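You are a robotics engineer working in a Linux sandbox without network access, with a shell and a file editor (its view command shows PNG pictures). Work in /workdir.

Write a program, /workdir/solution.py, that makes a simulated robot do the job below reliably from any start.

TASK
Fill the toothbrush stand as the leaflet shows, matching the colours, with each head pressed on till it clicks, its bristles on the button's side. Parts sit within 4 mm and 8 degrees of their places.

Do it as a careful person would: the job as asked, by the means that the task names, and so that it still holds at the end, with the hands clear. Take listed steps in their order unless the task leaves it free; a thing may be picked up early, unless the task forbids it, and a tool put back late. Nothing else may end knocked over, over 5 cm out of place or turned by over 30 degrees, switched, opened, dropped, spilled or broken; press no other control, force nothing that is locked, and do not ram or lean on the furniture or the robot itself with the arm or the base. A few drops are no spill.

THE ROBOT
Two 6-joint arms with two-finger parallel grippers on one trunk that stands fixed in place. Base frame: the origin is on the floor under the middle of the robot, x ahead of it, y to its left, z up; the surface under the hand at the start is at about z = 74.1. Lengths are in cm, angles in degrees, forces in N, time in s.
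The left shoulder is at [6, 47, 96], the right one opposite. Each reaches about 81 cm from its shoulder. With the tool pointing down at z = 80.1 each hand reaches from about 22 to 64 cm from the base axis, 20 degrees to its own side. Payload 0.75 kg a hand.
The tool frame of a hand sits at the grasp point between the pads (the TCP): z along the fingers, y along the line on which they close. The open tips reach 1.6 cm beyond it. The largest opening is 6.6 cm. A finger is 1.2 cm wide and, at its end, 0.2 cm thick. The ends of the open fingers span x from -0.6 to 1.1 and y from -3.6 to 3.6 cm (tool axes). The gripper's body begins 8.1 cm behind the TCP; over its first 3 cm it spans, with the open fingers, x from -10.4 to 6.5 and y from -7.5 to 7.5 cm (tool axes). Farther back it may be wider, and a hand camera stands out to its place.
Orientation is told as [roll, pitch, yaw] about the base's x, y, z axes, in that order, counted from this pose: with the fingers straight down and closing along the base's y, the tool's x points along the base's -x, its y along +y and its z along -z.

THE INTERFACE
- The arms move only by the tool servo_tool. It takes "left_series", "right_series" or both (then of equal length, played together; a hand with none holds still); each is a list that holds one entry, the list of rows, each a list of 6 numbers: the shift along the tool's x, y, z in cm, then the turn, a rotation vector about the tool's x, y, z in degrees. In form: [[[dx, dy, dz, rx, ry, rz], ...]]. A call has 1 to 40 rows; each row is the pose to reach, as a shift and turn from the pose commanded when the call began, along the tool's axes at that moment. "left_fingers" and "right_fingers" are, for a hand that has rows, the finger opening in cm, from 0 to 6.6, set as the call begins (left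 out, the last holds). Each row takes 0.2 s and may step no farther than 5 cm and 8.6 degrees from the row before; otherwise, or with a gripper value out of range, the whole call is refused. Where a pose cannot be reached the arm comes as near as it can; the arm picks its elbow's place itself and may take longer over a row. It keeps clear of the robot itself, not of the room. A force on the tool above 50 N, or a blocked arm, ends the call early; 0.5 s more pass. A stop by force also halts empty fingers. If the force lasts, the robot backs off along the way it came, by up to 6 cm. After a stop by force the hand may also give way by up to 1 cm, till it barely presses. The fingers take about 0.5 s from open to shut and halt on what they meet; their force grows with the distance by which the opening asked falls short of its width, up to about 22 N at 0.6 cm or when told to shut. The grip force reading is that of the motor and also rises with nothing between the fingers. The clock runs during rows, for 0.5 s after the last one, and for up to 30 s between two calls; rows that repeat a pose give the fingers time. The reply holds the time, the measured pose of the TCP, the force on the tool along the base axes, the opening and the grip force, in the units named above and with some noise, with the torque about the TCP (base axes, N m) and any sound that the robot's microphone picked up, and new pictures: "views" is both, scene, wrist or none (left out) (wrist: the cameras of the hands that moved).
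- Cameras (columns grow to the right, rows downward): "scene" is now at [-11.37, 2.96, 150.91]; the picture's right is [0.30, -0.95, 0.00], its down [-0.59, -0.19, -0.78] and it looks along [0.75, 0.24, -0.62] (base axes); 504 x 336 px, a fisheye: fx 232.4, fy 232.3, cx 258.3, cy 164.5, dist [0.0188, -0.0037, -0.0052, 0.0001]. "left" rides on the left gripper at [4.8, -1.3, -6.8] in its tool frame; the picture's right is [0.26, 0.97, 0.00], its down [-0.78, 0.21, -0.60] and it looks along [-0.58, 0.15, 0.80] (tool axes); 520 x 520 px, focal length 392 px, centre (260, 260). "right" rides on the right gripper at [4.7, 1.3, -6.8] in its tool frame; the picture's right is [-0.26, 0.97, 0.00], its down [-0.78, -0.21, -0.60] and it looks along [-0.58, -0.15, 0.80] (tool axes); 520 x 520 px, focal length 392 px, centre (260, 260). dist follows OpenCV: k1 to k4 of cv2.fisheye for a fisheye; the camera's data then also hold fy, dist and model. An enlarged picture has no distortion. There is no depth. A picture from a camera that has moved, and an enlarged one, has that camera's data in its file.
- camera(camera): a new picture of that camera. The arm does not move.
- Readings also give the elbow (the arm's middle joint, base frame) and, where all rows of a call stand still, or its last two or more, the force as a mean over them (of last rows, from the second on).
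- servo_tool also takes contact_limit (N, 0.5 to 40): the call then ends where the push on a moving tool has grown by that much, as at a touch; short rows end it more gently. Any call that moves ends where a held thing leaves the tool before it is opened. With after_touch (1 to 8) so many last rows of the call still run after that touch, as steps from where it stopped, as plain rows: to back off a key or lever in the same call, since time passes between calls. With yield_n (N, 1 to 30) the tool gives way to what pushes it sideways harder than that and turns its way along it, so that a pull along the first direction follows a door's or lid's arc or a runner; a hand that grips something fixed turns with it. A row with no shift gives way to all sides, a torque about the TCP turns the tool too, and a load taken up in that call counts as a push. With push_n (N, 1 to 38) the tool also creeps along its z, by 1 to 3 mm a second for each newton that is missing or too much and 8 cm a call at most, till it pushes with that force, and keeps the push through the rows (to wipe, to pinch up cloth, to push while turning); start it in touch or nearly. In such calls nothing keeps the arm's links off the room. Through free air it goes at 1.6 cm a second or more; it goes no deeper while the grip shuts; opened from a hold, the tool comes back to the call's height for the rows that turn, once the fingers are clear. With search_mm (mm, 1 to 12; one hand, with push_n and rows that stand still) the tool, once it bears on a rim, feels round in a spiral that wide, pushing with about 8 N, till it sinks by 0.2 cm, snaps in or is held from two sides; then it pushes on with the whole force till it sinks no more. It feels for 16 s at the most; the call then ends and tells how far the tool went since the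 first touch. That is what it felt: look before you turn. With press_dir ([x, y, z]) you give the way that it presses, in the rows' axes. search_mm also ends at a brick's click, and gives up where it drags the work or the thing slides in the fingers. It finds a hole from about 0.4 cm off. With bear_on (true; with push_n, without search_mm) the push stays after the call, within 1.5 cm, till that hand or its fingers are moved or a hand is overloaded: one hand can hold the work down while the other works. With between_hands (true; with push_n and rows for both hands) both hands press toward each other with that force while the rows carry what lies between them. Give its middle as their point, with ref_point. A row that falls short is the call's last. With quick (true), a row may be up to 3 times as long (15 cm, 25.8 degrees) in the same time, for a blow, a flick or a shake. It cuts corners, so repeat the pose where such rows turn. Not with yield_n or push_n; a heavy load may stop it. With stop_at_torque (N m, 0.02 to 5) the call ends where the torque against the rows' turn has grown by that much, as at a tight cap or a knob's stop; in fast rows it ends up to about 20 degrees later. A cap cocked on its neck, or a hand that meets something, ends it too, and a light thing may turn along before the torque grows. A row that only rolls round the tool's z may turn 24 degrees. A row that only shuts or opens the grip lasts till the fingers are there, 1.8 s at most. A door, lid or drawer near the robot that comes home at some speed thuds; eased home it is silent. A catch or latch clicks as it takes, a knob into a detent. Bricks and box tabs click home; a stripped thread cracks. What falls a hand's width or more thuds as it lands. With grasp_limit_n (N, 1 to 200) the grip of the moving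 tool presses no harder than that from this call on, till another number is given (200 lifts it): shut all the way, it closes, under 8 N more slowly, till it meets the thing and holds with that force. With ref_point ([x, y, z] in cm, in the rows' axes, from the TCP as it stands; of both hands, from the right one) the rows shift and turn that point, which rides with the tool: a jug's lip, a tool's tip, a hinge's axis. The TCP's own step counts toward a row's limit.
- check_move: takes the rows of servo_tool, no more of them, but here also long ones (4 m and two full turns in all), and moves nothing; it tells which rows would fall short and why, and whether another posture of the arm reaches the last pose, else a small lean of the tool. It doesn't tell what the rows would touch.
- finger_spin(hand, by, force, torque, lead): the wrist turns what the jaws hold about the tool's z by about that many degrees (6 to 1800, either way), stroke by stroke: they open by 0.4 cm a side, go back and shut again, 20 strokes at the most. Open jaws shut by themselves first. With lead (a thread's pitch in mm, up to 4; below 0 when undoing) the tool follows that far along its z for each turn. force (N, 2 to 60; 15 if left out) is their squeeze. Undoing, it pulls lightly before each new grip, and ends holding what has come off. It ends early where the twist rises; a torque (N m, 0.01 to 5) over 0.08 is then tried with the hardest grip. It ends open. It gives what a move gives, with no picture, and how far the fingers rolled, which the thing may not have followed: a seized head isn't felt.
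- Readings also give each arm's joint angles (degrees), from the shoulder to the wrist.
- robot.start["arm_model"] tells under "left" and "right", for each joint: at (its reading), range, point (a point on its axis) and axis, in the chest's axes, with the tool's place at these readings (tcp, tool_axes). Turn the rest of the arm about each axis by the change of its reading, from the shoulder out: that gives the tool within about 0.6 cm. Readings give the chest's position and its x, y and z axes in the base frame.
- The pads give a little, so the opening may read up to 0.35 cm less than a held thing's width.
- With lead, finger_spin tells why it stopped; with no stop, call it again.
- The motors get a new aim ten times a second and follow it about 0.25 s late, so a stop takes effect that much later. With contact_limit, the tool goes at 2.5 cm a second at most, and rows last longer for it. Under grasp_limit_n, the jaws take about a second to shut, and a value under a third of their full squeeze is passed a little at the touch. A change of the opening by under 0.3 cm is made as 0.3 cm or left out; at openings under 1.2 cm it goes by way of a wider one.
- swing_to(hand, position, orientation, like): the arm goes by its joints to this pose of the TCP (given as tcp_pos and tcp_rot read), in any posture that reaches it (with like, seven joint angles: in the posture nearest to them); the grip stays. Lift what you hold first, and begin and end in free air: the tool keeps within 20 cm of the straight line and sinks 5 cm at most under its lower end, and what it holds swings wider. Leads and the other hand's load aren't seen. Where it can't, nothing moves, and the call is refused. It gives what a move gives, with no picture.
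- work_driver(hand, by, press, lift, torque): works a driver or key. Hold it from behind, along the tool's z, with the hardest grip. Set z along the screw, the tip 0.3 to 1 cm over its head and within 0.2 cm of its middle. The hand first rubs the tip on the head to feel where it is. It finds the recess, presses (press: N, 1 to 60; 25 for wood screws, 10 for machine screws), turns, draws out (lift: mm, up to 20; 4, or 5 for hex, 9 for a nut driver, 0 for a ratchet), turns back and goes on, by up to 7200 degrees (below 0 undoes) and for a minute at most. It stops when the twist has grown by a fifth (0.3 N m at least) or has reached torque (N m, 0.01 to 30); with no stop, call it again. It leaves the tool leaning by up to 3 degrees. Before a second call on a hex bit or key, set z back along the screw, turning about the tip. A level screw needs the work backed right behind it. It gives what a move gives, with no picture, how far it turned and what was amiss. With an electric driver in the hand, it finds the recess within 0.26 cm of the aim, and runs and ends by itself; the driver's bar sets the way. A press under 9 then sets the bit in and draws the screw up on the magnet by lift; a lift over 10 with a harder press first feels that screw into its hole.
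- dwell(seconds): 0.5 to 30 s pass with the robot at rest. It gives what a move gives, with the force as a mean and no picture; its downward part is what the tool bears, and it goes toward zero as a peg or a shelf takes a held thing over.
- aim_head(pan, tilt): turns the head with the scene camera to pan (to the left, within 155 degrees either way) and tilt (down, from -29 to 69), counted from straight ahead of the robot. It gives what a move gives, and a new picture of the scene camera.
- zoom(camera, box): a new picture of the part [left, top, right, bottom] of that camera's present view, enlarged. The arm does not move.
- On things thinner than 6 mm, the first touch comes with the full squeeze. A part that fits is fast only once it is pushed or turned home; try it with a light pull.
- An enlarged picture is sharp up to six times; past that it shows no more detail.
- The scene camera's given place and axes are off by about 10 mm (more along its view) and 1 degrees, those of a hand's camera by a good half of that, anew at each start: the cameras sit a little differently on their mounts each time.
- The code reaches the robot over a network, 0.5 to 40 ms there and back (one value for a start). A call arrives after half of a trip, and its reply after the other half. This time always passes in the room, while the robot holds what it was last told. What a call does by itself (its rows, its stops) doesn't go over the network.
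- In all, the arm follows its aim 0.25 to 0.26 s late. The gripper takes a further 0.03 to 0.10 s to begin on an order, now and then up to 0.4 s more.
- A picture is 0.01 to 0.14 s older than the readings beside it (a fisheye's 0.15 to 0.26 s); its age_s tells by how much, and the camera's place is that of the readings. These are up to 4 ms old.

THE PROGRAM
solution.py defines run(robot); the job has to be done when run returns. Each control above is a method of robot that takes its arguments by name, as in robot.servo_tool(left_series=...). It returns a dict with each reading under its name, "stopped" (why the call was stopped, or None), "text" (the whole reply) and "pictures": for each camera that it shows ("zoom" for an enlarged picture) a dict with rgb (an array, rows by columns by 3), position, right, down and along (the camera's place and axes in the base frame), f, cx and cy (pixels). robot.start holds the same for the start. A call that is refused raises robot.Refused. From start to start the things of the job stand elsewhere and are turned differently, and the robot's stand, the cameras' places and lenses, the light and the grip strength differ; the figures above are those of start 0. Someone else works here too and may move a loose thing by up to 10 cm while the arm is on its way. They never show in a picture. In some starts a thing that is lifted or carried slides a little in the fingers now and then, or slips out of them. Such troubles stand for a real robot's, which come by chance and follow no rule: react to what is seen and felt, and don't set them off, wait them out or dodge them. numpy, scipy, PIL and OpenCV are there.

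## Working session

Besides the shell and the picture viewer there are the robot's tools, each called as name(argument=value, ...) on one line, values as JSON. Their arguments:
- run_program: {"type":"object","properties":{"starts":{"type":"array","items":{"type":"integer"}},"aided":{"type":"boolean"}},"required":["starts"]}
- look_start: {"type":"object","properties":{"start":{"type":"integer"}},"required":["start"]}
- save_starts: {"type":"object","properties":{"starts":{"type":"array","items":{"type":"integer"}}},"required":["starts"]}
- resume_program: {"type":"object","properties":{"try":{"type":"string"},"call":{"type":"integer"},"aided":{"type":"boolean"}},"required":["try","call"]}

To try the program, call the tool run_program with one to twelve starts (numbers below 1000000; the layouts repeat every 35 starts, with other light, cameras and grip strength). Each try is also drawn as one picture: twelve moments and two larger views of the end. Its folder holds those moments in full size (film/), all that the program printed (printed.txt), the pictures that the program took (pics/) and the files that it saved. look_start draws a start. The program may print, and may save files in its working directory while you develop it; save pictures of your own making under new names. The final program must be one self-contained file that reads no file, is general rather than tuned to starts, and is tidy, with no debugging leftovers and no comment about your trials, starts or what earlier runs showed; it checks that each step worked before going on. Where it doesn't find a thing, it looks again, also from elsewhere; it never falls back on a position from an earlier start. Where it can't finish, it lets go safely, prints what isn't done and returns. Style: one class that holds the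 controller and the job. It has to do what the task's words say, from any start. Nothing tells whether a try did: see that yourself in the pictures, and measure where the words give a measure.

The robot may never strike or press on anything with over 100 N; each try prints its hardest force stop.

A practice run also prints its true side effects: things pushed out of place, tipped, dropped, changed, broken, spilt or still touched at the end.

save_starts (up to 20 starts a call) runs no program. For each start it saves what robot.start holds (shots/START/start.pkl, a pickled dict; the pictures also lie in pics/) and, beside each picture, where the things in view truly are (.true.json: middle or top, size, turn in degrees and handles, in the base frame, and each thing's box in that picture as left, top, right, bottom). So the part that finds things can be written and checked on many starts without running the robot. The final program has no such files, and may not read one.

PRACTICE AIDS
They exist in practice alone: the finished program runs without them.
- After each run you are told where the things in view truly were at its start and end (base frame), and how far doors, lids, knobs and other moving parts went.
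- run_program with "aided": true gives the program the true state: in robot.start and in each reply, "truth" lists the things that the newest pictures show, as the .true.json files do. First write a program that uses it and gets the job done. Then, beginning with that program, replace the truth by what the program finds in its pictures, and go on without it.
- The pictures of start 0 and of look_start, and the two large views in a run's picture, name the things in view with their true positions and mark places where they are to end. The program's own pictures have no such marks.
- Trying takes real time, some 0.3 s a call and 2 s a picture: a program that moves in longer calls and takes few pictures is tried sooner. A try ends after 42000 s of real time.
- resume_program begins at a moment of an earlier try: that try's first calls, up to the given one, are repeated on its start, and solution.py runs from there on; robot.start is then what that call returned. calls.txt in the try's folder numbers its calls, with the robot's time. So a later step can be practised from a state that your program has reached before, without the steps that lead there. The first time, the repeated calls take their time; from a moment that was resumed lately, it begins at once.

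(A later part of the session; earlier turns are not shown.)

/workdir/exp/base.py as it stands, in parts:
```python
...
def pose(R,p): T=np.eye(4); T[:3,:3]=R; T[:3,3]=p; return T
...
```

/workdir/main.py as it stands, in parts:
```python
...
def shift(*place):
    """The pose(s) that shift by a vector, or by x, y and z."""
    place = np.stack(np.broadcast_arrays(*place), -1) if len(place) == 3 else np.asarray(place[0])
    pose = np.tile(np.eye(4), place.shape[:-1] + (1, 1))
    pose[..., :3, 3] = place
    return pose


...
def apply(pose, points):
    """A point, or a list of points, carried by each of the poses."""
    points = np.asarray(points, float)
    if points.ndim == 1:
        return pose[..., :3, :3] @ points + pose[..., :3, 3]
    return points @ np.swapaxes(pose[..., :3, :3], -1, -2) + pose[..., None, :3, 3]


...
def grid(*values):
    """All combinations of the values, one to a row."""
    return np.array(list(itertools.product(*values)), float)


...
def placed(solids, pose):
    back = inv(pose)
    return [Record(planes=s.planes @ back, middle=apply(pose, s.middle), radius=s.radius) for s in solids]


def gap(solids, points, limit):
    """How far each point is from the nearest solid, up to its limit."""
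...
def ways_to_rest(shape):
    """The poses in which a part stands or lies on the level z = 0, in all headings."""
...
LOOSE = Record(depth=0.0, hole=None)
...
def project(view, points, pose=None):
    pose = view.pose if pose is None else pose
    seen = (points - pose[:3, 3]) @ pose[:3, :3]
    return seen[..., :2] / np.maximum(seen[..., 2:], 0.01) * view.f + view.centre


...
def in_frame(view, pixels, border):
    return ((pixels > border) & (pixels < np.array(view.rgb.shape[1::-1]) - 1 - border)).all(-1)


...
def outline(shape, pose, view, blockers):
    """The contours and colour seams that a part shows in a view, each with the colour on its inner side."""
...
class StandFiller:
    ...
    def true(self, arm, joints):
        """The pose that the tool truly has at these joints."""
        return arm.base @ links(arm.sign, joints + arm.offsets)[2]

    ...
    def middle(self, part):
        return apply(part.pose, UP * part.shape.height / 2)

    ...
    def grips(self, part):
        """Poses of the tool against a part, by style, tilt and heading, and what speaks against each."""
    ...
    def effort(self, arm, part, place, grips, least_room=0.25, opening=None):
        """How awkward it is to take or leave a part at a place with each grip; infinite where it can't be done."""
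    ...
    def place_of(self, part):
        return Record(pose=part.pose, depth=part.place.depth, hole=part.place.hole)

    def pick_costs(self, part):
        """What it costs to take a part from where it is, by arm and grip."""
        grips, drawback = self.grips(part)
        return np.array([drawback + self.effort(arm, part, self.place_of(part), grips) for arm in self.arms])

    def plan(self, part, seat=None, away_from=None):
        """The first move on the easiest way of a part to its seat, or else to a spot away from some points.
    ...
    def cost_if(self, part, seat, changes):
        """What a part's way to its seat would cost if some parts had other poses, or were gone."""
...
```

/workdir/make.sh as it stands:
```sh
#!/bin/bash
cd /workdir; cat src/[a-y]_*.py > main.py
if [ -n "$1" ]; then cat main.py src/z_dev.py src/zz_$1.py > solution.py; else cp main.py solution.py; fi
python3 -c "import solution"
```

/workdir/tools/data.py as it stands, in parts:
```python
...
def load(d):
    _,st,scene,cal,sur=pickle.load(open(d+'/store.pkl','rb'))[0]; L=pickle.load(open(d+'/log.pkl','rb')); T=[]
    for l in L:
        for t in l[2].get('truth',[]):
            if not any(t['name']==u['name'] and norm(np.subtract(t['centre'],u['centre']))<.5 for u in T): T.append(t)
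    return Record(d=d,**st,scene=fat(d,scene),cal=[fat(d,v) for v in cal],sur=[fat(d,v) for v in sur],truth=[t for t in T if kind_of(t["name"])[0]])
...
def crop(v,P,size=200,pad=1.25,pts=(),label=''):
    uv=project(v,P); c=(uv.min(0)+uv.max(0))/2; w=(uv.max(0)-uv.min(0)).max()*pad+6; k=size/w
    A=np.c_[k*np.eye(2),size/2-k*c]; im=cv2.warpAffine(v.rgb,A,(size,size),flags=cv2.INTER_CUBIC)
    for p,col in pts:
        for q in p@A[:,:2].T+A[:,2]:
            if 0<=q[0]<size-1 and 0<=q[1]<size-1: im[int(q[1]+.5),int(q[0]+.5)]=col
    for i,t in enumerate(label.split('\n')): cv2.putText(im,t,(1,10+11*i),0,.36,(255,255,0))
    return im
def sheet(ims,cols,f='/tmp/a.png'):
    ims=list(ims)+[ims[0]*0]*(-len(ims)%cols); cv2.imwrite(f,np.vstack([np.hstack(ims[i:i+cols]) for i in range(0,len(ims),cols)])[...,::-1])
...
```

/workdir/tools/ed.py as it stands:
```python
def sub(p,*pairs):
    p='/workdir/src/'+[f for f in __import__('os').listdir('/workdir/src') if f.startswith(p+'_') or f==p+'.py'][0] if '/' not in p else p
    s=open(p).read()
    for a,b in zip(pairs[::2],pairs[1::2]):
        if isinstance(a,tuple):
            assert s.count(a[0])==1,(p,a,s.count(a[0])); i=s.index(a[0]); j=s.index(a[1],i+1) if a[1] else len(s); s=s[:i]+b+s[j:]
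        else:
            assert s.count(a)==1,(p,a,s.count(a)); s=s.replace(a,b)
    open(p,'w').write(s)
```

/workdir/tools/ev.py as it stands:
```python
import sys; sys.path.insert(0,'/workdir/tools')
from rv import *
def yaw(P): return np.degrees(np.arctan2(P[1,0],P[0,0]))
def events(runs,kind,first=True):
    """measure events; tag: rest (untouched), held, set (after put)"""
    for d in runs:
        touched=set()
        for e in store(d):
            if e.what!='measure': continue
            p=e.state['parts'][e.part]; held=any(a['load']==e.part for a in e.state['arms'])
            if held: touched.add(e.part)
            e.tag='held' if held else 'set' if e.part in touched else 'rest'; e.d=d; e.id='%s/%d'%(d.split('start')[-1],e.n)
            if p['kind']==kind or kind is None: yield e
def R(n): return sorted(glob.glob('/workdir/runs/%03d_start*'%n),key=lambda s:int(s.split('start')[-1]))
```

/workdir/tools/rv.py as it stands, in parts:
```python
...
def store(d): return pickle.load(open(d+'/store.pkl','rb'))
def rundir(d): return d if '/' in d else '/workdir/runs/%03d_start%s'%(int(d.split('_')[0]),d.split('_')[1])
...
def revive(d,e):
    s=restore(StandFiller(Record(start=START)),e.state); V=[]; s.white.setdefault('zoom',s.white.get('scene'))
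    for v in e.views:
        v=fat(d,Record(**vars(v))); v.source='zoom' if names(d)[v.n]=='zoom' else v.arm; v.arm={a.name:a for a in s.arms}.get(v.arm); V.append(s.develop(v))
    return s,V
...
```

run_program(starts=[20,21,22,23,24,25,26,27,28,29,30,31])

```text
start 20: the program ran to its end; ended at 1777 s after 1174 calls; force stops 0; side effects: none; picture: runs/026_start20/film.png
truly, at the start (base frame, cm): blue toothbrush handle middle [54.6, -30.0, 82.0], turned -86.0 degrees; blue marker ring middle [39.4, -5.5, 75.1], turned -86.0 degrees; brush head cover middle [59.7, -1.9, 78.6], turned 55.0 degrees; pink toothbrush handle middle [51.6, 8.9, 82.0], turned -86.0 degrees; pink marker ring middle [37.1, -11.1, 75.1], turned -76.0 degrees; brush head cover middle [32.6, -23.7, 78.6], turned -104.0 degrees; green toothbrush handle middle [54.2, -24.7, 82.0], turned -86.0 degrees; green marker ring middle [40.5, -10.1, 75.1], turned -103.0 degrees; brush head cover middle [28.4, 11.2, 78.6], turned -128.0 degrees; yellow toothbrush handle middle [51.2, 14.2, 82.0], turned -86.0 degrees; yellow marker ring middle [40.2, -19.6, 75.1], turned 155.0 degrees; brush head cover middle [32.1, -37.4, 78.6], turned -92.0 degrees; mint toothpaste tube middle [30.9, -6.9, 80.2], turned -134.0 degrees; dental floss dispenser middle [39.8, -40.4, 77.1], turned 6.0 degrees; sand timer middle [62.8, 30.7, 77.8], turned -93.0 degrees; tooth mug middle [47.9, -29.4, 78.4], turned -173.0 degrees
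truly, at the end (base frame, cm): blue toothbrush handle middle [46.0, 1.1, 82.5], turned -86.0 degrees; blue marker ring middle [46.0, 1.2, 87.6], turned -67.0 degrees; brush head cover middle [46.1, 1.1, 90.5], turned 75.0 degrees; pink toothbrush handle middle [46.4, -5.2, 82.5], turned -86.0 degrees; pink marker ring middle [46.4, -5.1, 87.6], turned -60.0 degrees; brush head cover middle [47.0, -11.5, 90.5], turned -63.0 degrees; green toothbrush handle middle [46.9, -11.5, 82.5], turned -84.0 degrees; green marker ring middle [46.9, -11.5, 87.6], turned -80.0 degrees; brush head cover middle [46.5, -5.1, 90.5], turned 159.0 degrees; yellow toothbrush handle middle [47.4, -17.9, 82.5], turned -86.0 degrees; yellow marker ring middle [47.4, -17.9, 87.6], turned 178.0 degrees; brush head cover middle [47.5, -17.8, 90.5], turned -58.0 degrees; mint toothpaste tube middle [51.8, 1.5, 81.5], turned -84.0 degrees; dental floss dispenser middle [52.3, -4.7, 77.6], turned -22.0 degrees; sand timer middle [52.8, -11.0, 79.2], turned -85.0 degrees; tooth mug middle [53.2, -17.5, 78.9], turned 142.0 degrees
The stand is filled.

start 21: the program ran to its end; ended at 1902 s after 1222 calls; force stops 0; side effects: none; picture: runs/026_start21/film.png
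truly, at the start (base frame, cm): blue toothbrush handle middle [59.5, -27.5, 82.9], turned -87.0 degrees; blue marker ring middle [43.6, -4.3, 75.8], turned -154.0 degrees; brush head cover middle [46.9, 26.0, 80.3], turned -53.0 degrees; pink toothbrush handle middle [57.7, 12.6, 82.9], turned -87.0 degrees; pink marker ring middle [42.1, -10.6, 75.8], turned 55.0 degrees; brush head cover middle [70.3, -32.6, 75.9], turned 94.0 degrees; green toothbrush handle middle [59.3, -22.1, 82.9], turned -87.0 degrees; green marker ring middle [44.4, 7.8, 75.8], turned -167.0 degrees; brush head cover middle [52.7, 22.5, 80.3], turned -79.0 degrees; yellow toothbrush handle middle [57.4, 18.1, 82.9], turned -87.0 degrees; yellow marker ring middle [42.6, 2.6, 75.8], turned -145.0 degrees; brush head cover middle [37.6, -26.2, 79.4], turned 7.0 degrees; mint toothpaste tube middle [58.9, 23.5, 81.9], turned 158.0 degrees; dental floss dispenser middle [39.3, -34.4, 76.9], turned 178.0 degrees; sand timer middle [35.2, 27.2, 76.0], turned 91.0 degrees; tooth mug middle [59.4, -41.4, 79.2], turned 53.0 degrees
truly, at the end (base frame, cm): blue toothbrush handle middle [51.6, 4.7, 83.4], turned -88.0 degrees; blue marker ring middle [51.7, 4.7, 88.5], turned -156.0 degrees; brush head cover middle [51.6, 4.7, 91.5], turned -44.0 degrees; pink toothbrush handle middle [52.0, -1.7, 83.4], turned -88.0 degrees; pink marker ring middle [52.0, -1.7, 88.5], turned 103.0 degrees; brush head cover middle [52.7, -14.7, 91.5], turned 83.0 degrees; green toothbrush handle middle [52.3, -8.2, 83.4], turned -87.0 degrees; green marker ring middle [52.4, -8.2, 88.5], turned 178.0 degrees; brush head cover middle [52.0, -1.7, 91.5], turned 18.0 degrees; yellow toothbrush handle middle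 [52.6, -14.7, 83.4], turned -88.0 degrees; yellow marker ring middle [52.6, -14.7, 88.5], turned -172.0 degrees; brush head cover middle [52.3, -8.1, 91.5], turned -64.0 degrees; mint toothpaste tube middle [57.7, 5.0, 82.4], turned -87.0 degrees; dental floss dispenser middle [57.9, -1.5, 78.3], turned 111.0 degrees; sand timer middle [58.2, -7.9, 80.0], turned -15.0 degrees; tooth mug middle [58.6, -14.4, 79.7], turned 40.0 degrees
The stand is filled.

start 22: the program ran to its end; ended at 1740 s after 1123 calls; force stops 0; side effects: none; picture: runs/026_start22/film.png
truly, at the start (base frame, cm): blue toothbrush handle middle [54.0, -24.2, 82.8], turned -96.0 degrees; blue marker ring middle [40.0, -13.5, 75.4], turned 45.0 degrees; brush head cover middle [43.8, 32.9, 80.1], turned 135.0 degrees; pink toothbrush handle middle [58.2, 15.2, 82.8], turned -96.0 degrees; pink marker ring middle [51.2, 14.8, 75.4], turned -105.0 degrees; brush head cover middle [50.4, -38.2, 80.1], turned 31.0 degrees; green toothbrush handle middle [54.5, -18.9, 82.8], turned -96.0 degrees; green marker ring middle [39.2, 9.2, 75.0], turned -100.0 degrees; brush head cover middle [71.4, 26.6, 79.2], turned 75.0 degrees; yellow toothbrush handle middle [58.8, 20.5, 82.8], turned -96.0 degrees; yellow marker ring middle [43.8, 3.6, 75.4], turned 169.0 degrees; brush head cover middle [63.0, -8.1, 79.2], turned -19.0 degrees; mint toothpaste tube middle [56.1, 26.9, 81.8], turned 36.0 degrees; dental floss dispenser middle [67.3, -31.0, 76.6], turned 139.0 degrees; sand timer middle [76.4, 24.4, 78.3], turned -14.0 degrees; tooth mug middle [31.9, -28.1, 78.0], turned -1.0 degrees
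truly, at the end (base frame, cm): blue toothbrush handle middle [51.0, 8.9, 83.3], turned -98.0 degrees; blue marker ring middle [51.0, 8.9, 88.7], turned 74.0 degrees; brush head cover middle [50.4, 2.1, 91.8], turned 79.0 degrees; pink toothbrush handle middle [50.3, 2.2, 83.3], turned -95.0 degrees; pink marker ring middle [50.3, 2.1, 88.7], turned -31.0 degrees; brush head cover middle [49.6, -4.6, 91.8], turned 76.0 degrees; green toothbrush handle middle [49.6, -4.6, 83.3], turned -98.0 degrees; green marker ring middle [49.5, -4.6, 88.7], turned 16.0 degrees; brush head cover middle [51.0, 8.9, 91.8], turned 52.0 degrees; yellow toothbrush handle middle [48.8, -11.3, 83.3], turned -95.0 degrees; yellow marker ring middle [48.8, -11.3, 88.7], turned 180.0 degrees; brush head cover middle [48.8, -11.4, 91.8], turned -36.0 degrees; mint toothpaste tube middle [57.1, 8.3, 82.3], turned 83.0 degrees; dental floss dispenser middle [56.6, 1.6, 78.0], turned 147.0 degrees; sand timer middle [55.7, -5.2, 79.7], turned -30.0 degrees; tooth mug middle [55.0, -11.9, 79.5], turned -34.0 degrees
The stand is filled.

start 23: the program ran to its end; ended at 1939 s after 1269 calls; force stops 0; side effects: none; picture: runs/026_start23/film.png
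truly, at the start (base frame, cm): blue toothbrush handle middle [56.1, -32.1, 81.7], turned -89.0 degrees; blue marker ring middle [46.2, 8.3, 74.5], turned -62.0 degrees; brush head cover middle [33.5, -1.4, 78.1], turned -165.0 degrees; pink toothbrush handle middle [55.3, 8.0, 81.7], turned -89.0 degrees; pink marker ring middle [51.9, -27.1, 74.5], turned -137.0 degrees; brush head cover middle [40.1, -43.0, 79.0], turned 12.0 degrees; green toothbrush handle middle [56.0, -26.6, 81.7], turned -89.0 degrees; green marker ring middle [41.7, -11.0, 74.5], turned -152.0 degrees; brush head cover middle [32.3, -6.6, 74.6], turned -94.0 degrees; yellow toothbrush handle middle [55.2, 13.5, 81.7], turned -89.0 degrees; brush head cover middle [39.2, -35.6, 79.0], turned -99.0 degrees; mint toothpaste tube middle [38.9, 24.2, 80.6], turned 77.0 degrees; dental floss dispenser middle [64.4, -38.1, 75.0], turned 97.0 degrees; sand timer middle [64.3, 18.7, 77.3], turned -68.0 degrees; tooth mug middle [47.5, -40.5, 77.9], turned -44.0 degrees; new brush head middle [40.7, 7.7, 77.5], turned -89.0 degrees
truly, at the end (base frame, cm): blue toothbrush handle middle [48.9, 0.5, 82.2], turned -89.0 degrees; brush head cover middle [49.1, -12.6, 90.5], turned -161.0 degrees; pink toothbrush handle middle [49.1, -6.0, 82.2], turned -88.0 degrees; pink marker ring middle [49.1, -6.0, 87.4], turned -154.0 degrees; brush head cover middle [49.4, -19.4, 90.5], turned 62.0 degrees; green toothbrush handle middle [49.2, -12.7, 82.2], turned -87.0 degrees; green marker ring middle [49.2, -12.6, 87.4], turned -135.0 degrees; brush head cover middle [48.8, 0.5, 90.5], turned 136.0 degrees; yellow toothbrush handle middle [49.3, -19.3, 82.2], turned -89.0 degrees; yellow marker ring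 middle [49.4, -19.4, 87.4], turned 88.0 degrees; brush head cover middle [49.0, -6.0, 90.5], turned -53.0 degrees; mint toothpaste tube middle [55.1, 0.6, 81.2], turned 91.0 degrees; dental floss dispenser middle [55.1, -5.9, 77.0], turned 103.0 degrees; tooth mug middle [55.4, -19.2, 78.4], turned -103.0 degrees; new brush head middle [49.0, -6.0, 91.5], turned -89.0 degrees; new brush head middle [48.8, 0.5, 91.5], turned -88.0 degrees
Trying again: the tube has slid in the fingers.
The stand is filled.

start 24: the program ran to its end; ended at 1777 s after 1198 calls; force stops 0; side effects: none; picture: runs/026_start24/film.png
truly, at the start (base frame, cm): blue toothbrush handle middle [46.0, -30.1, 82.5], turned -100.0 degrees; blue marker ring middle [43.3, 9.0, 75.4], turned 99.0 degrees; brush head cover middle [59.1, 5.8, 79.0], turned -47.0 degrees; pink toothbrush handle middle [52.7, 8.5, 82.5], turned -100.0 degrees; pink marker ring middle [36.4, -11.9, 75.4], turned -99.0 degrees; brush head cover middle [53.4, -33.2, 79.0], turned 78.0 degrees; green toothbrush handle middle [46.9, -24.8, 82.5], turned -100.0 degrees; green marker ring middle [47.8, 10.7, 75.4], turned 161.0 degrees; brush head cover middle [31.4, 19.3, 79.0], turned 119.0 degrees; yellow toothbrush handle middle [53.6, 13.8, 82.5], turned -100.0 degrees; yellow marker ring middle [37.6, 2.5, 75.4], turned 32.0 degrees; brush head cover middle [35.9, -31.6, 79.9], turned 78.0 degrees; mint toothpaste tube middle [54.9, 18.7, 81.5], turned 141.0 degrees; dental floss dispenser middle [24.9, -26.7, 76.0], turned 72.0 degrees; sand timer middle [72.4, 21.6, 78.2], turned 75.0 degrees; tooth mug middle [41.3, -42.4, 78.8], turned -5.0 degrees
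truly, at the end (base frame, cm): blue toothbrush handle middle [45.2, 2.5, 83.0], turned -99.0 degrees; blue marker ring middle [45.2, 2.5, 88.2], turned 180.0 degrees; brush head cover middle [41.9, -16.6, 91.2], turned -61.0 degrees; pink toothbrush handle middle [44.1, -3.8, 83.0], turned -100.0 degrees; brush head cover middle [45.1, 2.6, 91.2], turned 156.0 degrees; green toothbrush handle middle [42.9, -10.3, 83.0], turned -100.0 degrees; green marker ring middle [42.8, -10.3, 88.2], turned -135.0 degrees; brush head cover middle [44.1, -3.8, 91.2], turned 44.0 degrees; yellow toothbrush handle middle [41.8, -16.7, 83.0], turned -102.0 degrees; yellow marker ring middle [41.8, -16.7, 88.2], turned 35.0 degrees; brush head cover middle [42.9, -10.2, 91.2], turned 117.0 degrees; mint toothpaste tube middle [51.1, 1.6, 82.0], turned -100.0 degrees; dental floss dispenser middle [50.1, -4.8, 77.9], turned -178.0 degrees; sand timer middle [48.9, -11.4, 79.6], turned 54.0 degrees; tooth mug middle [47.7, -17.7, 79.3], turned -97.0 degrees; new brush head middle [44.0, -3.8, 92.2], turned -99.0 degrees
The stand is filled.

start 25: the program ran to its end; ended at 726 s after 345 calls; force stops 0; side effects: none; picture: runs/026_start25/film.png
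truly, at the start (base frame, cm): blue toothbrush handle middle [45.9, -46.1, 82.0], turned -104.0 degrees; blue marker ring middle [39.9, -8.7, 75.4], turned 88.0 degrees; brush head cover middle [32.1, -5.4, 78.6], turned 107.0 degrees; pink toothbrush handle middle [55.1, -8.2, 82.0], turned -104.0 degrees; pink marker ring middle [37.7, -41.9, 75.4], turned 110.0 degrees; brush head cover middle [28.4, -30.5, 78.6], turned -139.0 degrees; green toothbrush handle middle [47.1, -40.9, 82.0], turned -104.0 degrees; green marker ring middle [40.6, -14.9, 75.4], turned 101.0 degrees; brush head cover middle [36.4, 3.1, 78.6], turned -179.0 degrees; yellow toothbrush handle middle [56.3, -3.1, 82.0], turned -104.0 degrees; brush head cover middle [29.8, -17.1, 78.6], turned 168.0 degrees; mint toothpaste tube middle [50.0, 10.2, 81.0], turned 78.0 degrees; dental floss dispenser middle [24.5, -43.8, 76.3], turned -42.0 degrees; sand timer middle [67.3, 6.4, 75.4], turned -103.0 degrees; tooth mug middle [53.6, -51.1, 77.6], turned -54.0 degrees; new brush head middle [41.7, -5.0, 78.2], turned -104.0 degrees
truly, at the end (base frame, cm): blue toothbrush handle middle [45.9, -46.1, 82.0], turned -104.0 degrees; blue marker ring middle [39.9, -8.7, 75.4], turned 88.0 degrees; brush head cover middle [32.1, -5.4, 78.6], turned 107.0 degrees; pink toothbrush handle middle [55.1, -8.2, 82.0], turned -104.0 degrees; pink marker ring middle [37.7, -41.9, 75.4], turned 110.0 degrees; brush head cover middle [28.4, -30.5, 78.6], turned -139.0 degrees; green toothbrush handle middle [47.1, -40.9, 82.0], turned -104.0 degrees; green marker ring middle [40.6, -14.9, 75.4], turned 101.0 degrees; brush head cover middle [36.4, 3.1, 78.6], turned -179.0 degrees; yellow toothbrush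 handle middle [56.3, -3.1, 82.0], turned -104.0 degrees; brush head cover middle [29.8, -17.1, 78.6], turned 168.0 degrees; mint toothpaste tube middle [52.7, -15.5, 81.5], turned 77.0 degrees; dental floss dispenser middle [51.4, -21.5, 77.7], turned -137.0 degrees; sand timer middle [67.3, 6.4, 75.4], turned -103.0 degrees; tooth mug middle [48.5, -33.4, 79.0], turned -111.0 degrees; new brush head middle [41.7, -5.0, 78.2], turned -104.0 degrees
Not done: no way is left to go on; the timer is not in its place; the blue handle is not in its place; the pink handle is not in its place; the green handle is not in its place; the yellow handle is not in its place; the blue ring is not in its place; the pink ring is not in its place; the green ring is not in its place; the yellow ring is not in its place; the head is not in its place; the head is not in its place; the head is not in its place; the head is not in its place; the cover is not in its place; the cover is not in its place; the cover is not in its place; the cover is not in its place.

start 26: the program ran to its end; ended at 1666 s after 1119 calls; force stops 0; side effects: none; picture: runs/026_start26/film.png
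truly, at the start (base frame, cm): blue toothbrush handle middle [45.3, -34.0, 82.2], turned -98.0 degrees; brush head cover middle [53.7, 24.8, 78.7], turned -156.0 degrees; pink toothbrush handle middle [50.5, 3.2, 82.2], turned -98.0 degrees; pink marker ring middle [39.2, -31.1, 75.2], turned -97.0 degrees; brush head cover middle [51.1, -46.6, 78.7], turned 129.0 degrees; green toothbrush handle middle [46.0, -29.0, 82.2], turned -98.0 degrees; brush head cover middle [42.0, 13.4, 79.6], turned 49.0 degrees; yellow toothbrush handle middle [51.2, 8.2, 82.2], turned -98.0 degrees; yellow marker ring middle [41.4, 5.0, 75.2], turned 132.0 degrees; brush head cover middle [27.1, -5.3, 78.7], turned 146.0 degrees; mint toothpaste tube middle [30.4, 11.1, 80.3], turned -62.0 degrees; dental floss dispenser middle [57.7, -39.9, 76.3], turned -45.0 degrees; sand timer middle [51.4, 19.2, 78.8], turned -157.0 degrees; tooth mug middle [32.9, -48.2, 78.1], turned 113.0 degrees; new brush head middle [36.3, 5.1, 78.2], turned -98.0 degrees; new brush head middle [37.0, 10.2, 78.2], turned -98.0 degrees
truly, at the end (base frame, cm): blue toothbrush handle middle [43.2, -2.4, 82.7], turned -98.0 degrees; blue marker ring middle [43.2, -2.4, 87.8], turned 167.0 degrees; brush head cover middle [43.3, -2.5, 90.8], turned 163.0 degrees; pink toothbrush handle middle [42.3, -8.8, 82.7], turned -97.0 degrees; brush head cover middle [42.3, -8.7, 90.8], turned -166.0 degrees; green toothbrush handle middle [41.4, -15.2, 82.7], turned -101.0 degrees; green marker ring middle [41.4, -15.2, 87.8], turned -69.0 degrees; brush head cover middle [40.5, -21.5, 90.8], turned 30.0 degrees; yellow toothbrush handle middle [40.5, -21.6, 82.7], turned -97.0 degrees; yellow marker ring middle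 [40.5, -21.6, 87.8], turned 170.0 degrees; brush head cover middle [41.4, -15.2, 90.8], turned 148.0 degrees; mint toothpaste tube middle [49.2, -3.2, 81.7], turned -99.0 degrees; dental floss dispenser middle [48.3, -9.6, 77.7], turned -20.0 degrees; sand timer middle [47.4, -15.9, 79.3], turned -166.0 degrees; tooth mug middle [46.4, -22.5, 79.0], turned 105.0 degrees; new brush head middle [42.2, -8.8, 91.7], turned -97.0 degrees
The stand is filled.

start 27: the program ran to its end; ended at 1751 s after 1133 calls; force stops 0; side effects: none; picture: runs/026_start27/film.png
truly, at the start (base frame, cm): blue toothbrush handle middle [54.0, -33.3, 82.6], turned -87.0 degrees; blue marker ring middle [44.0, -31.6, 75.7], turned 26.0 degrees; brush head cover middle [29.7, -7.7, 75.7], turned 90.0 degrees; pink toothbrush handle middle [52.2, 6.6, 82.6], turned -87.0 degrees; pink marker ring middle [36.5, -21.8, 75.7], turned 2.0 degrees; brush head cover middle [70.7, -37.4, 79.1], turned 178.0 degrees; green toothbrush handle middle [53.8, -27.8, 82.6], turned -87.0 degrees; green marker ring middle [41.6, 6.1, 75.7], turned 9.0 degrees; brush head cover middle [57.8, 10.1, 79.1], turned 26.0 degrees; yellow toothbrush handle middle [51.9, 12.0, 82.6], turned -87.0 degrees; yellow marker ring middle [40.7, -17.1, 75.7], turned -28.0 degrees; brush head cover middle [50.1, -47.3, 80.0], turned 47.0 degrees; mint toothpaste tube middle [49.0, 18.4, 81.6], turned -143.0 degrees; dental floss dispenser middle [49.0, -39.8, 77.6], turned -141.0 degrees; sand timer middle [32.4, -16.8, 78.3], turned -60.0 degrees; tooth mug middle [32.9, -38.7, 78.1], turned 126.0 degrees
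truly, at the end (base frame, cm): blue toothbrush handle middle [46.3, -1.4, 83.1], turned -88.0 degrees; blue marker ring middle [46.3, -1.4, 88.1], turned -63.0 degrees; brush head cover middle [47.2, -20.3, 91.0], turned -17.0 degrees; pink toothbrush handle middle [46.6, -7.6, 83.1], turned -88.0 degrees; pink marker ring middle [46.6, -7.7, 88.1], turned 50.0 degrees; brush head cover middle [46.6, -7.6, 91.0], turned 180.0 degrees; green toothbrush handle middle [46.9, -14.0, 83.1], turned -88.0 degrees; green marker ring middle [46.9, -14.0, 88.1], turned 83.0 degrees; brush head cover middle [46.4, -1.4, 91.0], turned 13.0 degrees; yellow toothbrush handle middle [47.2, -20.3, 83.1], turned -87.0 degrees; yellow marker ring middle [47.2, -20.3, 88.1], turned 36.0 degrees; brush head cover middle [47.0, -14.0, 91.0], turned 121.0 degrees; mint toothpaste tube middle [52.1, -1.2, 82.1], turned -87.0 degrees; dental floss dispenser middle [52.5, -7.4, 78.1], turned -95.0 degrees; sand timer middle [52.8, -13.8, 79.7], turned -74.0 degrees; tooth mug middle [53.0, -20.1, 79.5], turned 56.0 degrees
The stand is filled.

start 28: the program ran to its end; ended at 1903 s after 1257 calls; force stops 0; side effects: none; picture: runs/026_start28/film.png
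truly, at the start (base frame, cm): blue toothbrush handle middle [57.8, -25.5, 82.7], turned -81.0 degrees; blue marker ring middle [38.0, -5.7, 75.8], turned -109.0 degrees; brush head cover middle [34.6, 28.3, 80.1], turned -109.0 degrees; pink toothbrush handle middle [52.0, 12.8, 82.7], turned -81.0 degrees; pink marker ring middle [42.4, -19.1, 75.8], turned 178.0 degrees; brush head cover middle [35.7, -24.5, 79.2], turned -128.0 degrees; green toothbrush handle middle [57.0, -20.3, 82.7], turned -81.0 degrees; brush head cover middle [28.7, 13.0, 75.8], turned -78.0 degrees; yellow toothbrush handle middle [51.2, 18.0, 82.7], turned -81.0 degrees; yellow marker ring middle [50.0, -25.0, 75.8], turned 29.0 degrees; brush head cover middle [31.8, -8.7, 79.2], turned -56.0 degrees; mint toothpaste tube middle [41.8, 28.0, 81.7], turned -139.0 degrees; dental floss dispenser middle [42.2, -35.0, 77.7], turned 28.0 degrees; sand timer middle [48.9, 22.6, 79.3], turned 132.0 degrees; tooth mug middle [58.3, -39.1, 79.1], turned 17.0 degrees; new brush head middle [38.2, 10.7, 78.7], turned -81.0 degrees
truly, at the end (base frame, cm): blue toothbrush handle middle [46.8, 4.9, 83.2], turned -80.0 degrees; blue marker ring middle [46.9, 4.9, 88.3], turned -68.0 degrees; brush head cover middle [46.9, 4.9, 91.3], turned -140.0 degrees; pink toothbrush handle middle [47.8, -1.5, 83.2], turned -81.0 degrees; pink marker ring middle [47.8, -1.6, 88.3], turned -100.0 degrees; brush head cover middle [47.8, -1.5, 91.3], turned 118.0 degrees; green toothbrush handle middle [48.8, -7.8, 83.2], turned -80.0 degrees; green marker ring middle [48.8, -7.9, 88.3], turned -58.0 degrees; brush head cover middle [49.7, -14.2, 91.3], turned -148.0 degrees; yellow toothbrush handle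 middle [49.7, -14.3, 83.2], turned -81.0 degrees; yellow marker ring middle [49.6, -14.3, 88.3], turned -33.0 degrees; brush head cover middle [48.8, -7.8, 91.3], turned -66.0 degrees; mint toothpaste tube middle [52.7, 5.8, 82.2], turned -81.0 degrees; dental floss dispenser middle [53.7, -0.5, 78.2], turned 16.0 degrees; sand timer middle [54.6, -7.0, 79.8], turned -148.0 degrees; tooth mug middle [55.7, -13.4, 79.6], turned -2.0 degrees
The stand is filled.

start 29: the program ran to its end; ended at 2542 s after 1399 calls; force stops 0; side effects: none; picture: runs/026_start29/film.png
truly, at the start (base frame, cm): blue toothbrush handle middle [57.5, -23.0, 82.4], turned -82.0 degrees; blue marker ring middle [41.9, -10.7, 74.9], turned -73.0 degrees; brush head cover middle [69.0, 28.3, 78.7], turned -90.0 degrees; pink toothbrush handle middle [52.1, 15.2, 82.4], turned -82.0 degrees; pink marker ring middle [37.1, -3.1, 74.9], turned 66.0 degrees; brush head cover middle [46.2, -31.5, 79.6], turned -155.0 degrees; green toothbrush handle middle [56.8, -17.8, 82.4], turned -82.0 degrees; brush head cover middle [58.1, 23.2, 78.7], turned 96.0 degrees; yellow toothbrush handle middle [51.4, 20.4, 82.4], turned -82.0 degrees; yellow marker ring middle [50.3, -18.7, 74.9], turned 42.0 degrees; brush head cover middle [32.9, -14.5, 78.7], turned -71.0 degrees; mint toothpaste tube middle [60.5, 30.5, 80.4], turned 174.0 degrees; dental floss dispenser middle [35.5, -33.2, 75.4], turned 91.0 degrees; sand timer middle [29.0, 12.4, 77.8], turned -147.0 degrees; tooth mug middle [64.8, -24.1, 77.6], turned -109.0 degrees; new brush head middle [37.9, 13.2, 78.0], turned -82.0 degrees
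truly, at the end (base frame, cm): blue toothbrush handle middle [46.5, 8.1, 82.9], turned -82.0 degrees; blue marker ring middle [46.5, 8.1, 88.4], turned 10.0 degrees; brush head cover middle [46.5, 8.0, 91.6], turned -116.0 degrees; pink toothbrush handle middle [47.4, 1.2, 82.9], turned -81.0 degrees; pink marker ring middle [47.5, 1.3, 88.4], turned 71.0 degrees; brush head cover middle [48.3, -5.7, 91.6], turned -173.0 degrees; green toothbrush handle middle [48.4, -5.6, 82.9], turned -84.0 degrees; green marker ring middle [48.4, -5.7, 88.4], turned 3.0 degrees; brush head cover middle [49.4, -12.6, 91.6], turned 50.0 degrees; yellow toothbrush handle middle [49.4, -12.5, 82.9], turned -82.0 degrees; yellow marker ring middle [49.4, -12.5, 88.4], turned -54.0 degrees; brush head cover middle [47.4, 1.2, 91.6], turned -13.0 degrees; mint toothpaste tube middle [52.7, 8.9, 81.8], turned -83.0 degrees; dental floss dispenser middle [53.7, 2.0, 77.5], turned -74.0 degrees; sand timer middle [54.8, -4.7, 79.2], turned 175.0 degrees; tooth mug middle [55.7, -11.6, 79.0], turned 161.0 degrees
The stand is filled.

start 30: the program ran to its end; ended at 1666 s after 1115 calls; force stops 0; side effects: none; picture: runs/026_start30/film.png
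truly, at the start (base frame, cm): blue toothbrush handle middle [52.5, -27.9, 81.7], turned -85.0 degrees; blue marker ring middle [31.9, -8.5, 74.4], turned -93.0 degrees; brush head cover middle [57.0, -0.2, 78.3], turned -77.0 degrees; pink toothbrush handle middle [49.4, 11.2, 81.7], turned -85.0 degrees; pink marker ring middle [42.6, -24.1, 74.9], turned -158.0 degrees; brush head cover middle [59.7, -30.5, 78.3], turned 38.0 degrees; green toothbrush handle middle [52.1, -22.6, 81.7], turned -85.0 degrees; green marker ring middle [33.2, 2.9, 74.9], turned 40.0 degrees; brush head cover middle [69.1, 19.2, 78.3], turned 121.0 degrees; yellow toothbrush handle middle [49.0, 16.5, 81.7], turned -85.0 degrees; yellow marker ring middle [47.2, -25.2, 74.9], turned 172.0 degrees; brush head cover middle [37.9, -42.2, 79.2], turned -46.0 degrees; mint toothpaste tube middle [41.7, 25.2, 80.7], turned -123.0 degrees; dental floss dispenser middle [30.2, -15.5, 76.0], turned -15.0 degrees; sand timer middle [34.2, 20.5, 78.4], turned -175.0 degrees; tooth mug middle [54.9, -40.2, 78.2], turned 67.0 degrees
truly, at the end (base frame, cm): blue toothbrush handle middle [43.7, 3.2, 82.2], turned -86.0 degrees; blue marker ring middle [43.7, 3.2, 87.1], turned -90.0 degrees; brush head cover middle [43.6, 3.2, 90.0], turned -136.0 degrees; pink toothbrush handle middle [44.2, -3.2, 82.2], turned -85.0 degrees; pink marker ring middle [44.1, -3.1, 87.1], turned 129.0 degrees; brush head cover middle [44.7, -9.3, 90.0], turned 103.0 degrees; green toothbrush handle middle [44.7, -9.3, 82.2], turned -86.0 degrees; green marker ring middle [44.7, -9.2, 87.1], turned 16.0 degrees; brush head cover middle [44.3, -3.1, 90.0], turned 95.0 degrees; yellow toothbrush handle middle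 [45.2, -15.6, 82.2], turned -87.0 degrees; yellow marker ring middle [45.3, -15.6, 87.1], turned 147.0 degrees; brush head cover middle [45.3, -15.6, 90.0], turned 13.0 degrees; mint toothpaste tube middle [49.5, 3.5, 81.2], turned -85.0 degrees; dental floss dispenser middle [50.0, -2.5, 77.3], turned -10.0 degrees; sand timer middle [50.3, -8.9, 78.9], turned 104.0 degrees; tooth mug middle [50.9, -15.1, 78.7], turned 2.0 degrees
Trying again: the mug is not where it was.
The stand is filled.

start 31: the program ran to its end; ended at 1983 s after 1267 calls; force stops 0; side effects: none; picture: runs/026_start31/film.png
truly, at the start (base frame, cm): blue toothbrush handle middle [56.2, -24.7, 82.2], turned -80.0 degrees; blue marker ring middle [33.6, 1.5, 75.2], turned 74.0 degrees; brush head cover middle [56.5, 14.1, 78.7], turned -142.0 degrees; pink toothbrush handle middle [49.4, 14.5, 82.2], turned -80.0 degrees; pink marker ring middle [33.5, -2.8, 74.8], turned 102.0 degrees; brush head cover middle [30.0, -10.8, 75.3], turned 104.0 degrees; green toothbrush handle middle [55.3, -19.4, 82.2], turned -80.0 degrees; green marker ring middle [40.6, -9.4, 75.2], turned -66.0 degrees; brush head cover middle [29.2, 28.1, 79.6], turned -137.0 degrees; yellow toothbrush handle middle [48.4, 19.8, 82.2], turned -80.0 degrees; yellow marker ring middle [36.8, 6.1, 75.2], turned -149.0 degrees; brush head cover middle [34.4, -24.1, 78.7], turned -128.0 degrees; mint toothpaste tube middle [60.7, 30.7, 75.2], turned 100.0 degrees; dental floss dispenser middle [31.3, -15.0, 75.8], turned -82.0 degrees; sand timer middle [26.5, 20.3, 77.9], turned -19.0 degrees; tooth mug middle [47.9, -26.5, 78.5], turned -106.0 degrees
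truly, at the end (base frame, cm): blue toothbrush handle middle [44.2, 5.8, 82.7], turned -80.0 degrees; blue marker ring middle [44.3, 5.9, 87.7], turned 83.0 degrees; brush head cover middle [44.2, 5.8, 90.7], turned -140.0 degrees; pink toothbrush handle middle [45.4, -0.4, 82.7], turned -80.0 degrees; pink marker ring middle [45.4, -0.3, 87.7], turned -177.0 degrees; brush head cover middle [47.6, -13.1, 90.7], turned 53.0 degrees; green toothbrush handle middle [46.5, -6.7, 82.7], turned -80.0 degrees; green marker ring middle [46.4, -6.7, 87.7], turned -38.0 degrees; brush head cover middle [45.5, -0.4, 90.7], turned -100.0 degrees; yellow toothbrush handle middle [47.6, -13.1, 82.7], turned -80.0 degrees; yellow marker ring middle [47.5, -13.1, 87.7], turned -155.0 degrees; brush head cover middle [46.4, -6.6, 90.7], turned -88.0 degrees; mint toothpaste tube middle [50.1, 6.8, 81.7], turned 104.0 degrees; dental floss dispenser middle [51.2, 0.6, 77.7], turned 177.0 degrees; sand timer middle [52.2, -5.8, 79.3], turned -49.0 degrees; tooth mug middle [53.4, -12.1, 79.0], turned -176.0 degrees
The stand is filled.
```

```bash
cd /workdir; export OMP_NUM_THREADS=1 OPENBLAS_NUM_THREADS=1; grep "CARRY\|TROUBLE\|detect" runs/026_start25/dev.txt | cut -c1-200; cat > /tmp/p25.py <<'E'
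import sys; sys.path.insert(0,'/workdir/tools')
from ev import *
d=rundir('26_25')
E=[e for e in store(d) if e.what=='detect']; C=[e for e in store(d) if e.what=='end']
s,V=revive(d,E[0]); s2,_=revive(d,C[0])
t=[p for p in s2.parts if p.kind=='timer'][0]
print(s2.size, s2.middle(t), t.pose[:3,2], s2.stand[:3,3], vars(s2.screens[1]).keys())
L=s2.screens[1]
G=grid(np.arange(50,100,.5),np.arange(-60,30,.5),np.arange(74,110,2)); g=gap([L],G,1); G=G[np.abs(g)<.25]
print(G.min(0),G.max(0), 'gap to timer',gap([L],apply(t.pose,t.shape.faces.at),30).min())
ims=[]
for v in V:
    P=apply(t.pose,grid((-12,12),(-12,12),(-10,18)))
    if in_frame(v,project(v,s2.middle(t)[None]),20).all(): ims.append(crop(v,P,500,1.0,[(outline(t.shape,t.pose,v,[]).pixels,(0,255,0)),(project(v,G[::3]),(255,0,0))],''))
print(len(ims)); ims=ims[:1]+ims[-2:]; sheet(ims,3)
seat=s2.seat('timer',6)
print('plan',s2.plan(t,seat).cost,'pick',s2.pick_costs(t).min((1,2,3)))
loose=[(p,None) for p in s2.parts if p is not t and not p.done]
print('no loose',s2.cost_if(t,seat,loose))
sc=s2.screens; s2.screens=sc[:1]; print('no leaflet',s2.plan(t,seat).cost,s2.cost_if(t,seat,loose)); s2.screens=sc
c=s2.pick_costs(t); print(np.r_[-120:-44:15, 45:130:7.5]); print(c.min(3))
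E
python3 /tmp/p25.py
```

```text
#80 201s detect 31 views: 
#80 201s CARRY mug right cost 0.6 grip h5.8 tilt 8 from [ 53.84 -51.2   73.92] tilt 0.9 yaw -2
#125 284s CARRY floss right cost 1.6 grip h4.3 tilt 23 from [ 24.74 -43.84  74.04] tilt 0.6 yaw -5
#172 352s CARRY tube left cost 5.8 grip h4.6 tilt 30 from [50.29 10.14 74.9 ] tilt 0.2 yaw 167
#212 408s CARRY tube right cost 1.4 grip h4.6 tilt 30 from [50.49  0.94 74.85] tilt 0.0 yaw -161
#289 552s detect 9 views: timer [63.92  7.22 75.41] tilt 90.5 yaw 84
#317 637s detect 9 views: timer [63.91  7.19 75.38] tilt 90.4 yaw 102
#345 726s detect 9 views: timer [63.93  7.21 75.35] tilt 90.4 yaw 84
0.9573031768961339 [67.66  6.33 75.32] [ 0.97 -0.23 -0.01] [ 48.14 -23.83  77.4 ] dict_keys(['planes', 'middle', 'radius'])
[ 63.  -51.5  74. ] [ 89.  -6. 102.] gap to timer 10.373161091483846
11
plan inf pick [inf inf]
no loose inf
no leaflet inf inf
[-120.  -105.   -90.   -75.   -60.   -45.    45.    52.5   60.    67.5   75.    82.5   90.    97.5  105.   112.5  120.   127.5]
[[[inf inf inf inf inf inf inf inf inf inf inf inf inf inf inf inf inf inf]
  [inf inf inf inf inf inf inf inf inf inf inf inf inf inf inf inf inf inf]
  [inf inf inf inf inf inf inf inf inf inf inf inf inf inf inf inf inf inf]]

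 [[inf inf inf inf inf inf inf inf inf inf inf inf inf inf inf inf inf inf]
  [inf inf inf inf inf inf inf inf inf inf inf inf inf inf inf inf inf inf]
  [inf inf inf inf inf inf inf inf inf inf inf inf inf inf inf inf inf inf]]]
```

View /tmp/a.png

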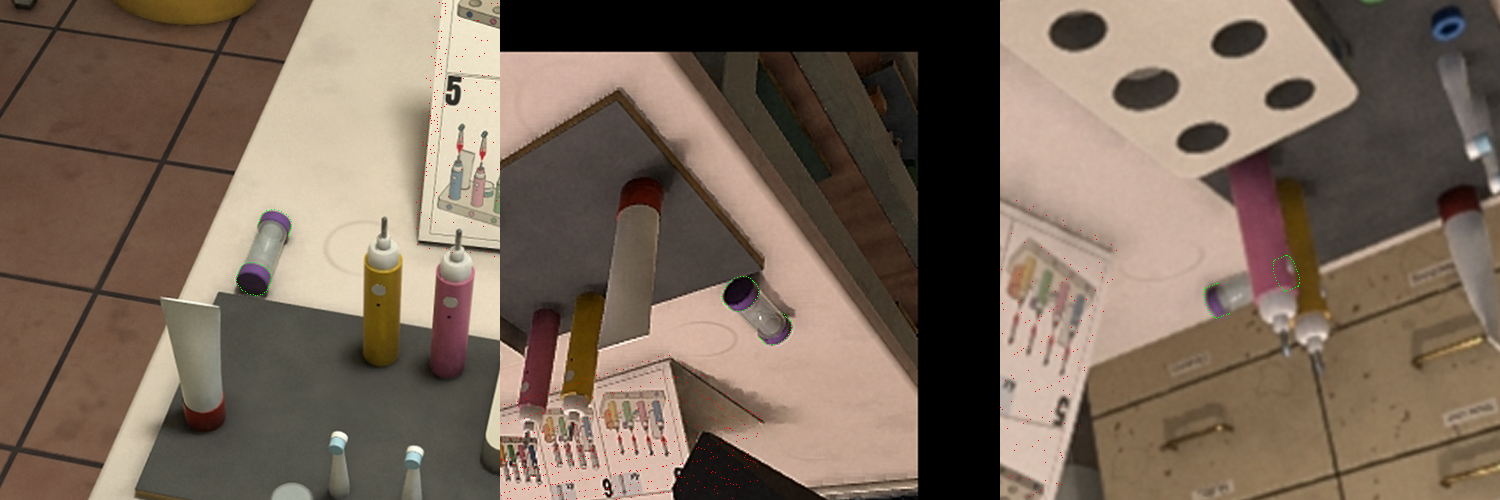

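```bash
cd /workdir; export OMP_NUM_THREADS=1 OPENBLAS_NUM_THREADS=1; python3 - <<'E'
import sys; sys.path.insert(0,'/workdir/tools')
from ed import sub
sub('g','np.r_[-120:-44:15, 45:130:7.5]','np.r_[-120:-44:15, 22.5:160:7.5]')
E
./make.sh full; cat > tools/reach.py <<'E'
"""reach.py kind mode: share of headings with a finite pick, bare table"""
import sys; sys.path.insert(0,'/workdir/tools')
from ev import *
d=rundir('26_25'); s,_=revive(d,[e for e in store(d) if e.what=='end'][0])
for p in s.parts: p.pose=None; p.done=False
s.pegs=[]; s.screens=placed(s.screens,shift(0,0,-50)); s.ground=s.ground[1:]
for a in sys.argv[1:]:
    kind,mode=a.split(':'); p=[p for p in s.parts if p.kind==kind][0]; p.place=LOOSE; p.failures=0
    W=ways_to_rest(p.shape); W=W[(W[:,2,2]>.9)==(mode=='s')]; W=W[::max(1,len(W)//8)][:8 if mode=='l' else 1]
    print(a); G={}
    for x in (82,78,74,70,66,62,30,26,22):
        row=''
        for y in range(0,61,6):
            n=0
            for w in W:
                p.pose=shift(x,y,s.table_top)@w
                if not G: G=dict(zip('gd',s.grips(p))); G['g']=G['g'][np.isfinite(G['d'])]
                n+=any(np.isfinite(s.effort(arm,p,s.place_of(p),G['g']).min()) for arm in s.arms)
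            row+='%2s'%('.' if n==len(W) else n)
        print('  ',x,row,flush=True)
E
python3 tools/reach.py timer:l cover:l floss:l tube:l mug:l > /tmp/o1.txt & python3 tools/reach.py timer:s cover:s floss:s tube:s mug:s > /tmp/o2.txt; python3 /tmp/p25.py | grep plan; wait; paste /tmp/o1.txt /tmp/o2.txt
```

```text
0.9573031768961339 [67.66  6.33 75.32] [ 0.97 -0.23 -0.01] [ 48.14 -23.83  77.4 ] dict_keys(['planes', 'middle', 'radius'])
plan inf pick [inf inf]
timer:l	timer:s
   82  0 0 0 0 0 1 1 1 1 1 1	   82  0 0 0 0 0 0 0 0 0 0 0
   78  0 0 0 0 2 2 2 1 1 2 2	   78  0 0 0 0 . . . . . . .
   74  0 0 1 2 2 2 3 4 4 3 2	   74  0 0 0 . . . . . . . .
   70  0 1 2 2 3 5 6 . . 7 6	   70  0 0 . . . . . . . . .
   66  2 2 2 4 6 . . . . . .	   66  0 . . . . . . . . . .
   62  2 3 5 7 . . . . . . .	   62  . . . . . . . . . . .
   30  . . . . . . . . . . .	   30  . . . . . . . . . . .
   26  . . . . . . . . . . .	   26  . . . . . . . . . . .
   22  5 5 5 5 5 5 4 4 3 4 4	   22  . . . . . . . . . . .
cover:l	cover:s
   82  0 0 0 0 0 1 1 1 1 1 1	   82  0 0 0 0 0 0 0 . . . 0
   78  0 0 0 2 2 2 2 2 1 2 2	   78  0 0 0 0 . . . . . . .
   74  0 1 2 2 2 3 4 4 4 4 3	   74  0 0 0 . . . . . . . .
   70  2 1 2 4 5 6 6 . . . 6	   70  0 . . . . . . . . . .
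   66  2 3 4 6 . . . . . . .	   66  . . . . . . . . . . .
   62  3 5 6 . . . . . . . .	   62  . . . . . . . . . . .
   30  . . . . . . . . . 6 .	   30  . . . . . . . . . . .
   26  . . . . . . . . . 7 6	   26  . . . . . . . . . . .
   22  . . . 7 7 7 7 6 4 5 5	   22  . . . . . . . . . . .
floss:l	floss:s
   82  0 0 0 0 0 0 0 1 1 1 0	   82  0 0 0 0 0 0 0 0 0 0 0
   78  0 0 0 0 2 2 2 2 3 2 2	   78  0 0 0 0 0 . . . . . .
   74  0 0 1 2 2 4 5 6 6 5 5	   74  0 0 0 . . . . . . . .
   70  0 1 2 4 5 7 7 . . . 7	   70  0 0 . . . . . . . . .
   66  2 2 4 6 . . . . . . .	   66  0 . . . . . . . . . .
   62  3 5 7 . . . . . . . .	   62  . . . . . . . . . . .
   30  . . . . . . . . . 5 .	   30  . . . . . . . . . . .
   26  . . . . . . . . . 5 3	   26  . . . . . . . . . . .
   22  6 6 6 6 6 6 5 4 4 0 3	   22  . . . . . . . . . . .
tube:l	tube:s
   82  0 0 0 0 0 0 0 0 0 1 0	   82  0 0 0 0 0 0 0 0 0 0 0
   78  0 0 0 0 1 1 1 1 1 1 1	   78  0 0 0 0 0 . . . . . .
   74  0 0 0 2 2 4 5 5 6 5 5	   74  0 0 0 . . . . . . . .
   70  0 1 2 4 5 7 7 . . . 7	   70  0 0 . . . . . . . . .
   66  2 1 4 6 . . . . . . .	   66  0 . . . . . . . . . .
   62  2 5 7 . . . . . . . .	   62  . . . . . . . . . . .
   30  . . . . . . . . . 4 .	   30  . . . . . . . . . . .
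   26  . . . . . . . . . 4 3	   26  . . . . . . . . . . .
   22  6 6 6 6 6 6 6 5 4 0 4	   22  . . . . . . . . . . .
mug:l	mug:s
   82  0 0 0 0 0 1 1 1 1 1 1	   82  0 0 0 0 0 0 0 0 0 0 0
   78  0 0 0 2 2 2 2 3 3 3 2	   78  0 0 0 0 0 . . . . . .
   74  0 0 2 2 3 4 5 7 6 7 5	   74  0 0 0 . . . . . . . .
   70  0 2 2 4 6 7 . . . . .	   70  0 0 . . . . . . . . .
   66  2 2 4 7 . . . . . . .	   66  0 . . . . . . . . . .
   62  3 5 . . . . . . . . .	   62  . . . . . . . . . . .
   30  . . . . . . . . 7 7 6	   30  . . . . . . . . . . .
   26  . . . . . . . . 7 6 6	   26  . . . . . . . . . . .
   22  5 5 4 4 4 3 3 3 3 2 4	   22  . . . . . . . . 0 . .
```

save_starts(starts=[125,130,160,195,230,265,300,335,370,405])

```text
shots/125: start.pkl, pics/000_scene.true.json, pics/000_right.true.json, pics/000_left.true.json
shots/130: start.pkl, pics/000_scene.true.json, pics/000_right.true.json, pics/000_left.true.json
shots/160: start.pkl, pics/000_scene.true.json, pics/000_right.true.json, pics/000_left.true.json
shots/195: start.pkl, pics/000_scene.true.json, pics/000_right.true.json, pics/000_left.true.json
shots/230: start.pkl, pics/000_scene.true.json, pics/000_right.true.json, pics/000_left.true.json
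shots/265: start.pkl, pics/000_scene.true.json, pics/000_right.true.json, pics/000_left.true.json
shots/300: start.pkl, pics/000_scene.true.json, pics/000_right.true.json, pics/000_left.true.json
shots/335: start.pkl, pics/000_scene.true.json, pics/000_right.true.json, pics/000_left.true.json
shots/370: start.pkl, pics/000_scene.true.json, pics/000_right.true.json, pics/000_left.true.json
shots/405: start.pkl, pics/000_scene.true.json, pics/000_right.true.json, pics/000_left.true.json
```

```bash
cd /workdir; export OMP_NUM_THREADS=1 OPENBLAS_NUM_THREADS=1; python3 - <<'E'
import pickle,json,glob,numpy as np
S=pickle.load(open('shots/0/start.pkl','rb'))
m=S['arm_model']['left']; print([ (j['range']) for j in (m['joints'] if 'joints' in m else m)])
rows={}
for f in glob.glob('shots/*/pics/000_*.true.json'):
    n=int(f.split('/')[1]); T=json.load(open(f)); T=T if isinstance(T,list) else T.get('things',T)
    for t in T:
        c=t.get('centre') or t.get('middle'); 
        if c is None: continue
        r=min(np.hypot(c[0]-6,c[1]-s*47) for s in (-1,1))
        if r>63 and any(k in t['name'] for k in ('cover','timer','floss','tube','mug','ring','handle')): rows[n,t['name'],round(r)]=(r,n,t['name'],c,t.get('turned',t.get('turn',t.get('yaw'))),t.get('size'))
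print(len(glob.glob('shots/*')))
for r in sorted(rows.values(),reverse=True)[:32]: print('%.0f'%r[0],*r[1:])
E
```

```text
Traceback (most recent call last):
  File "<stdin>", line 3, in <module>
TypeError: string indices must be integers, not 'str'
```

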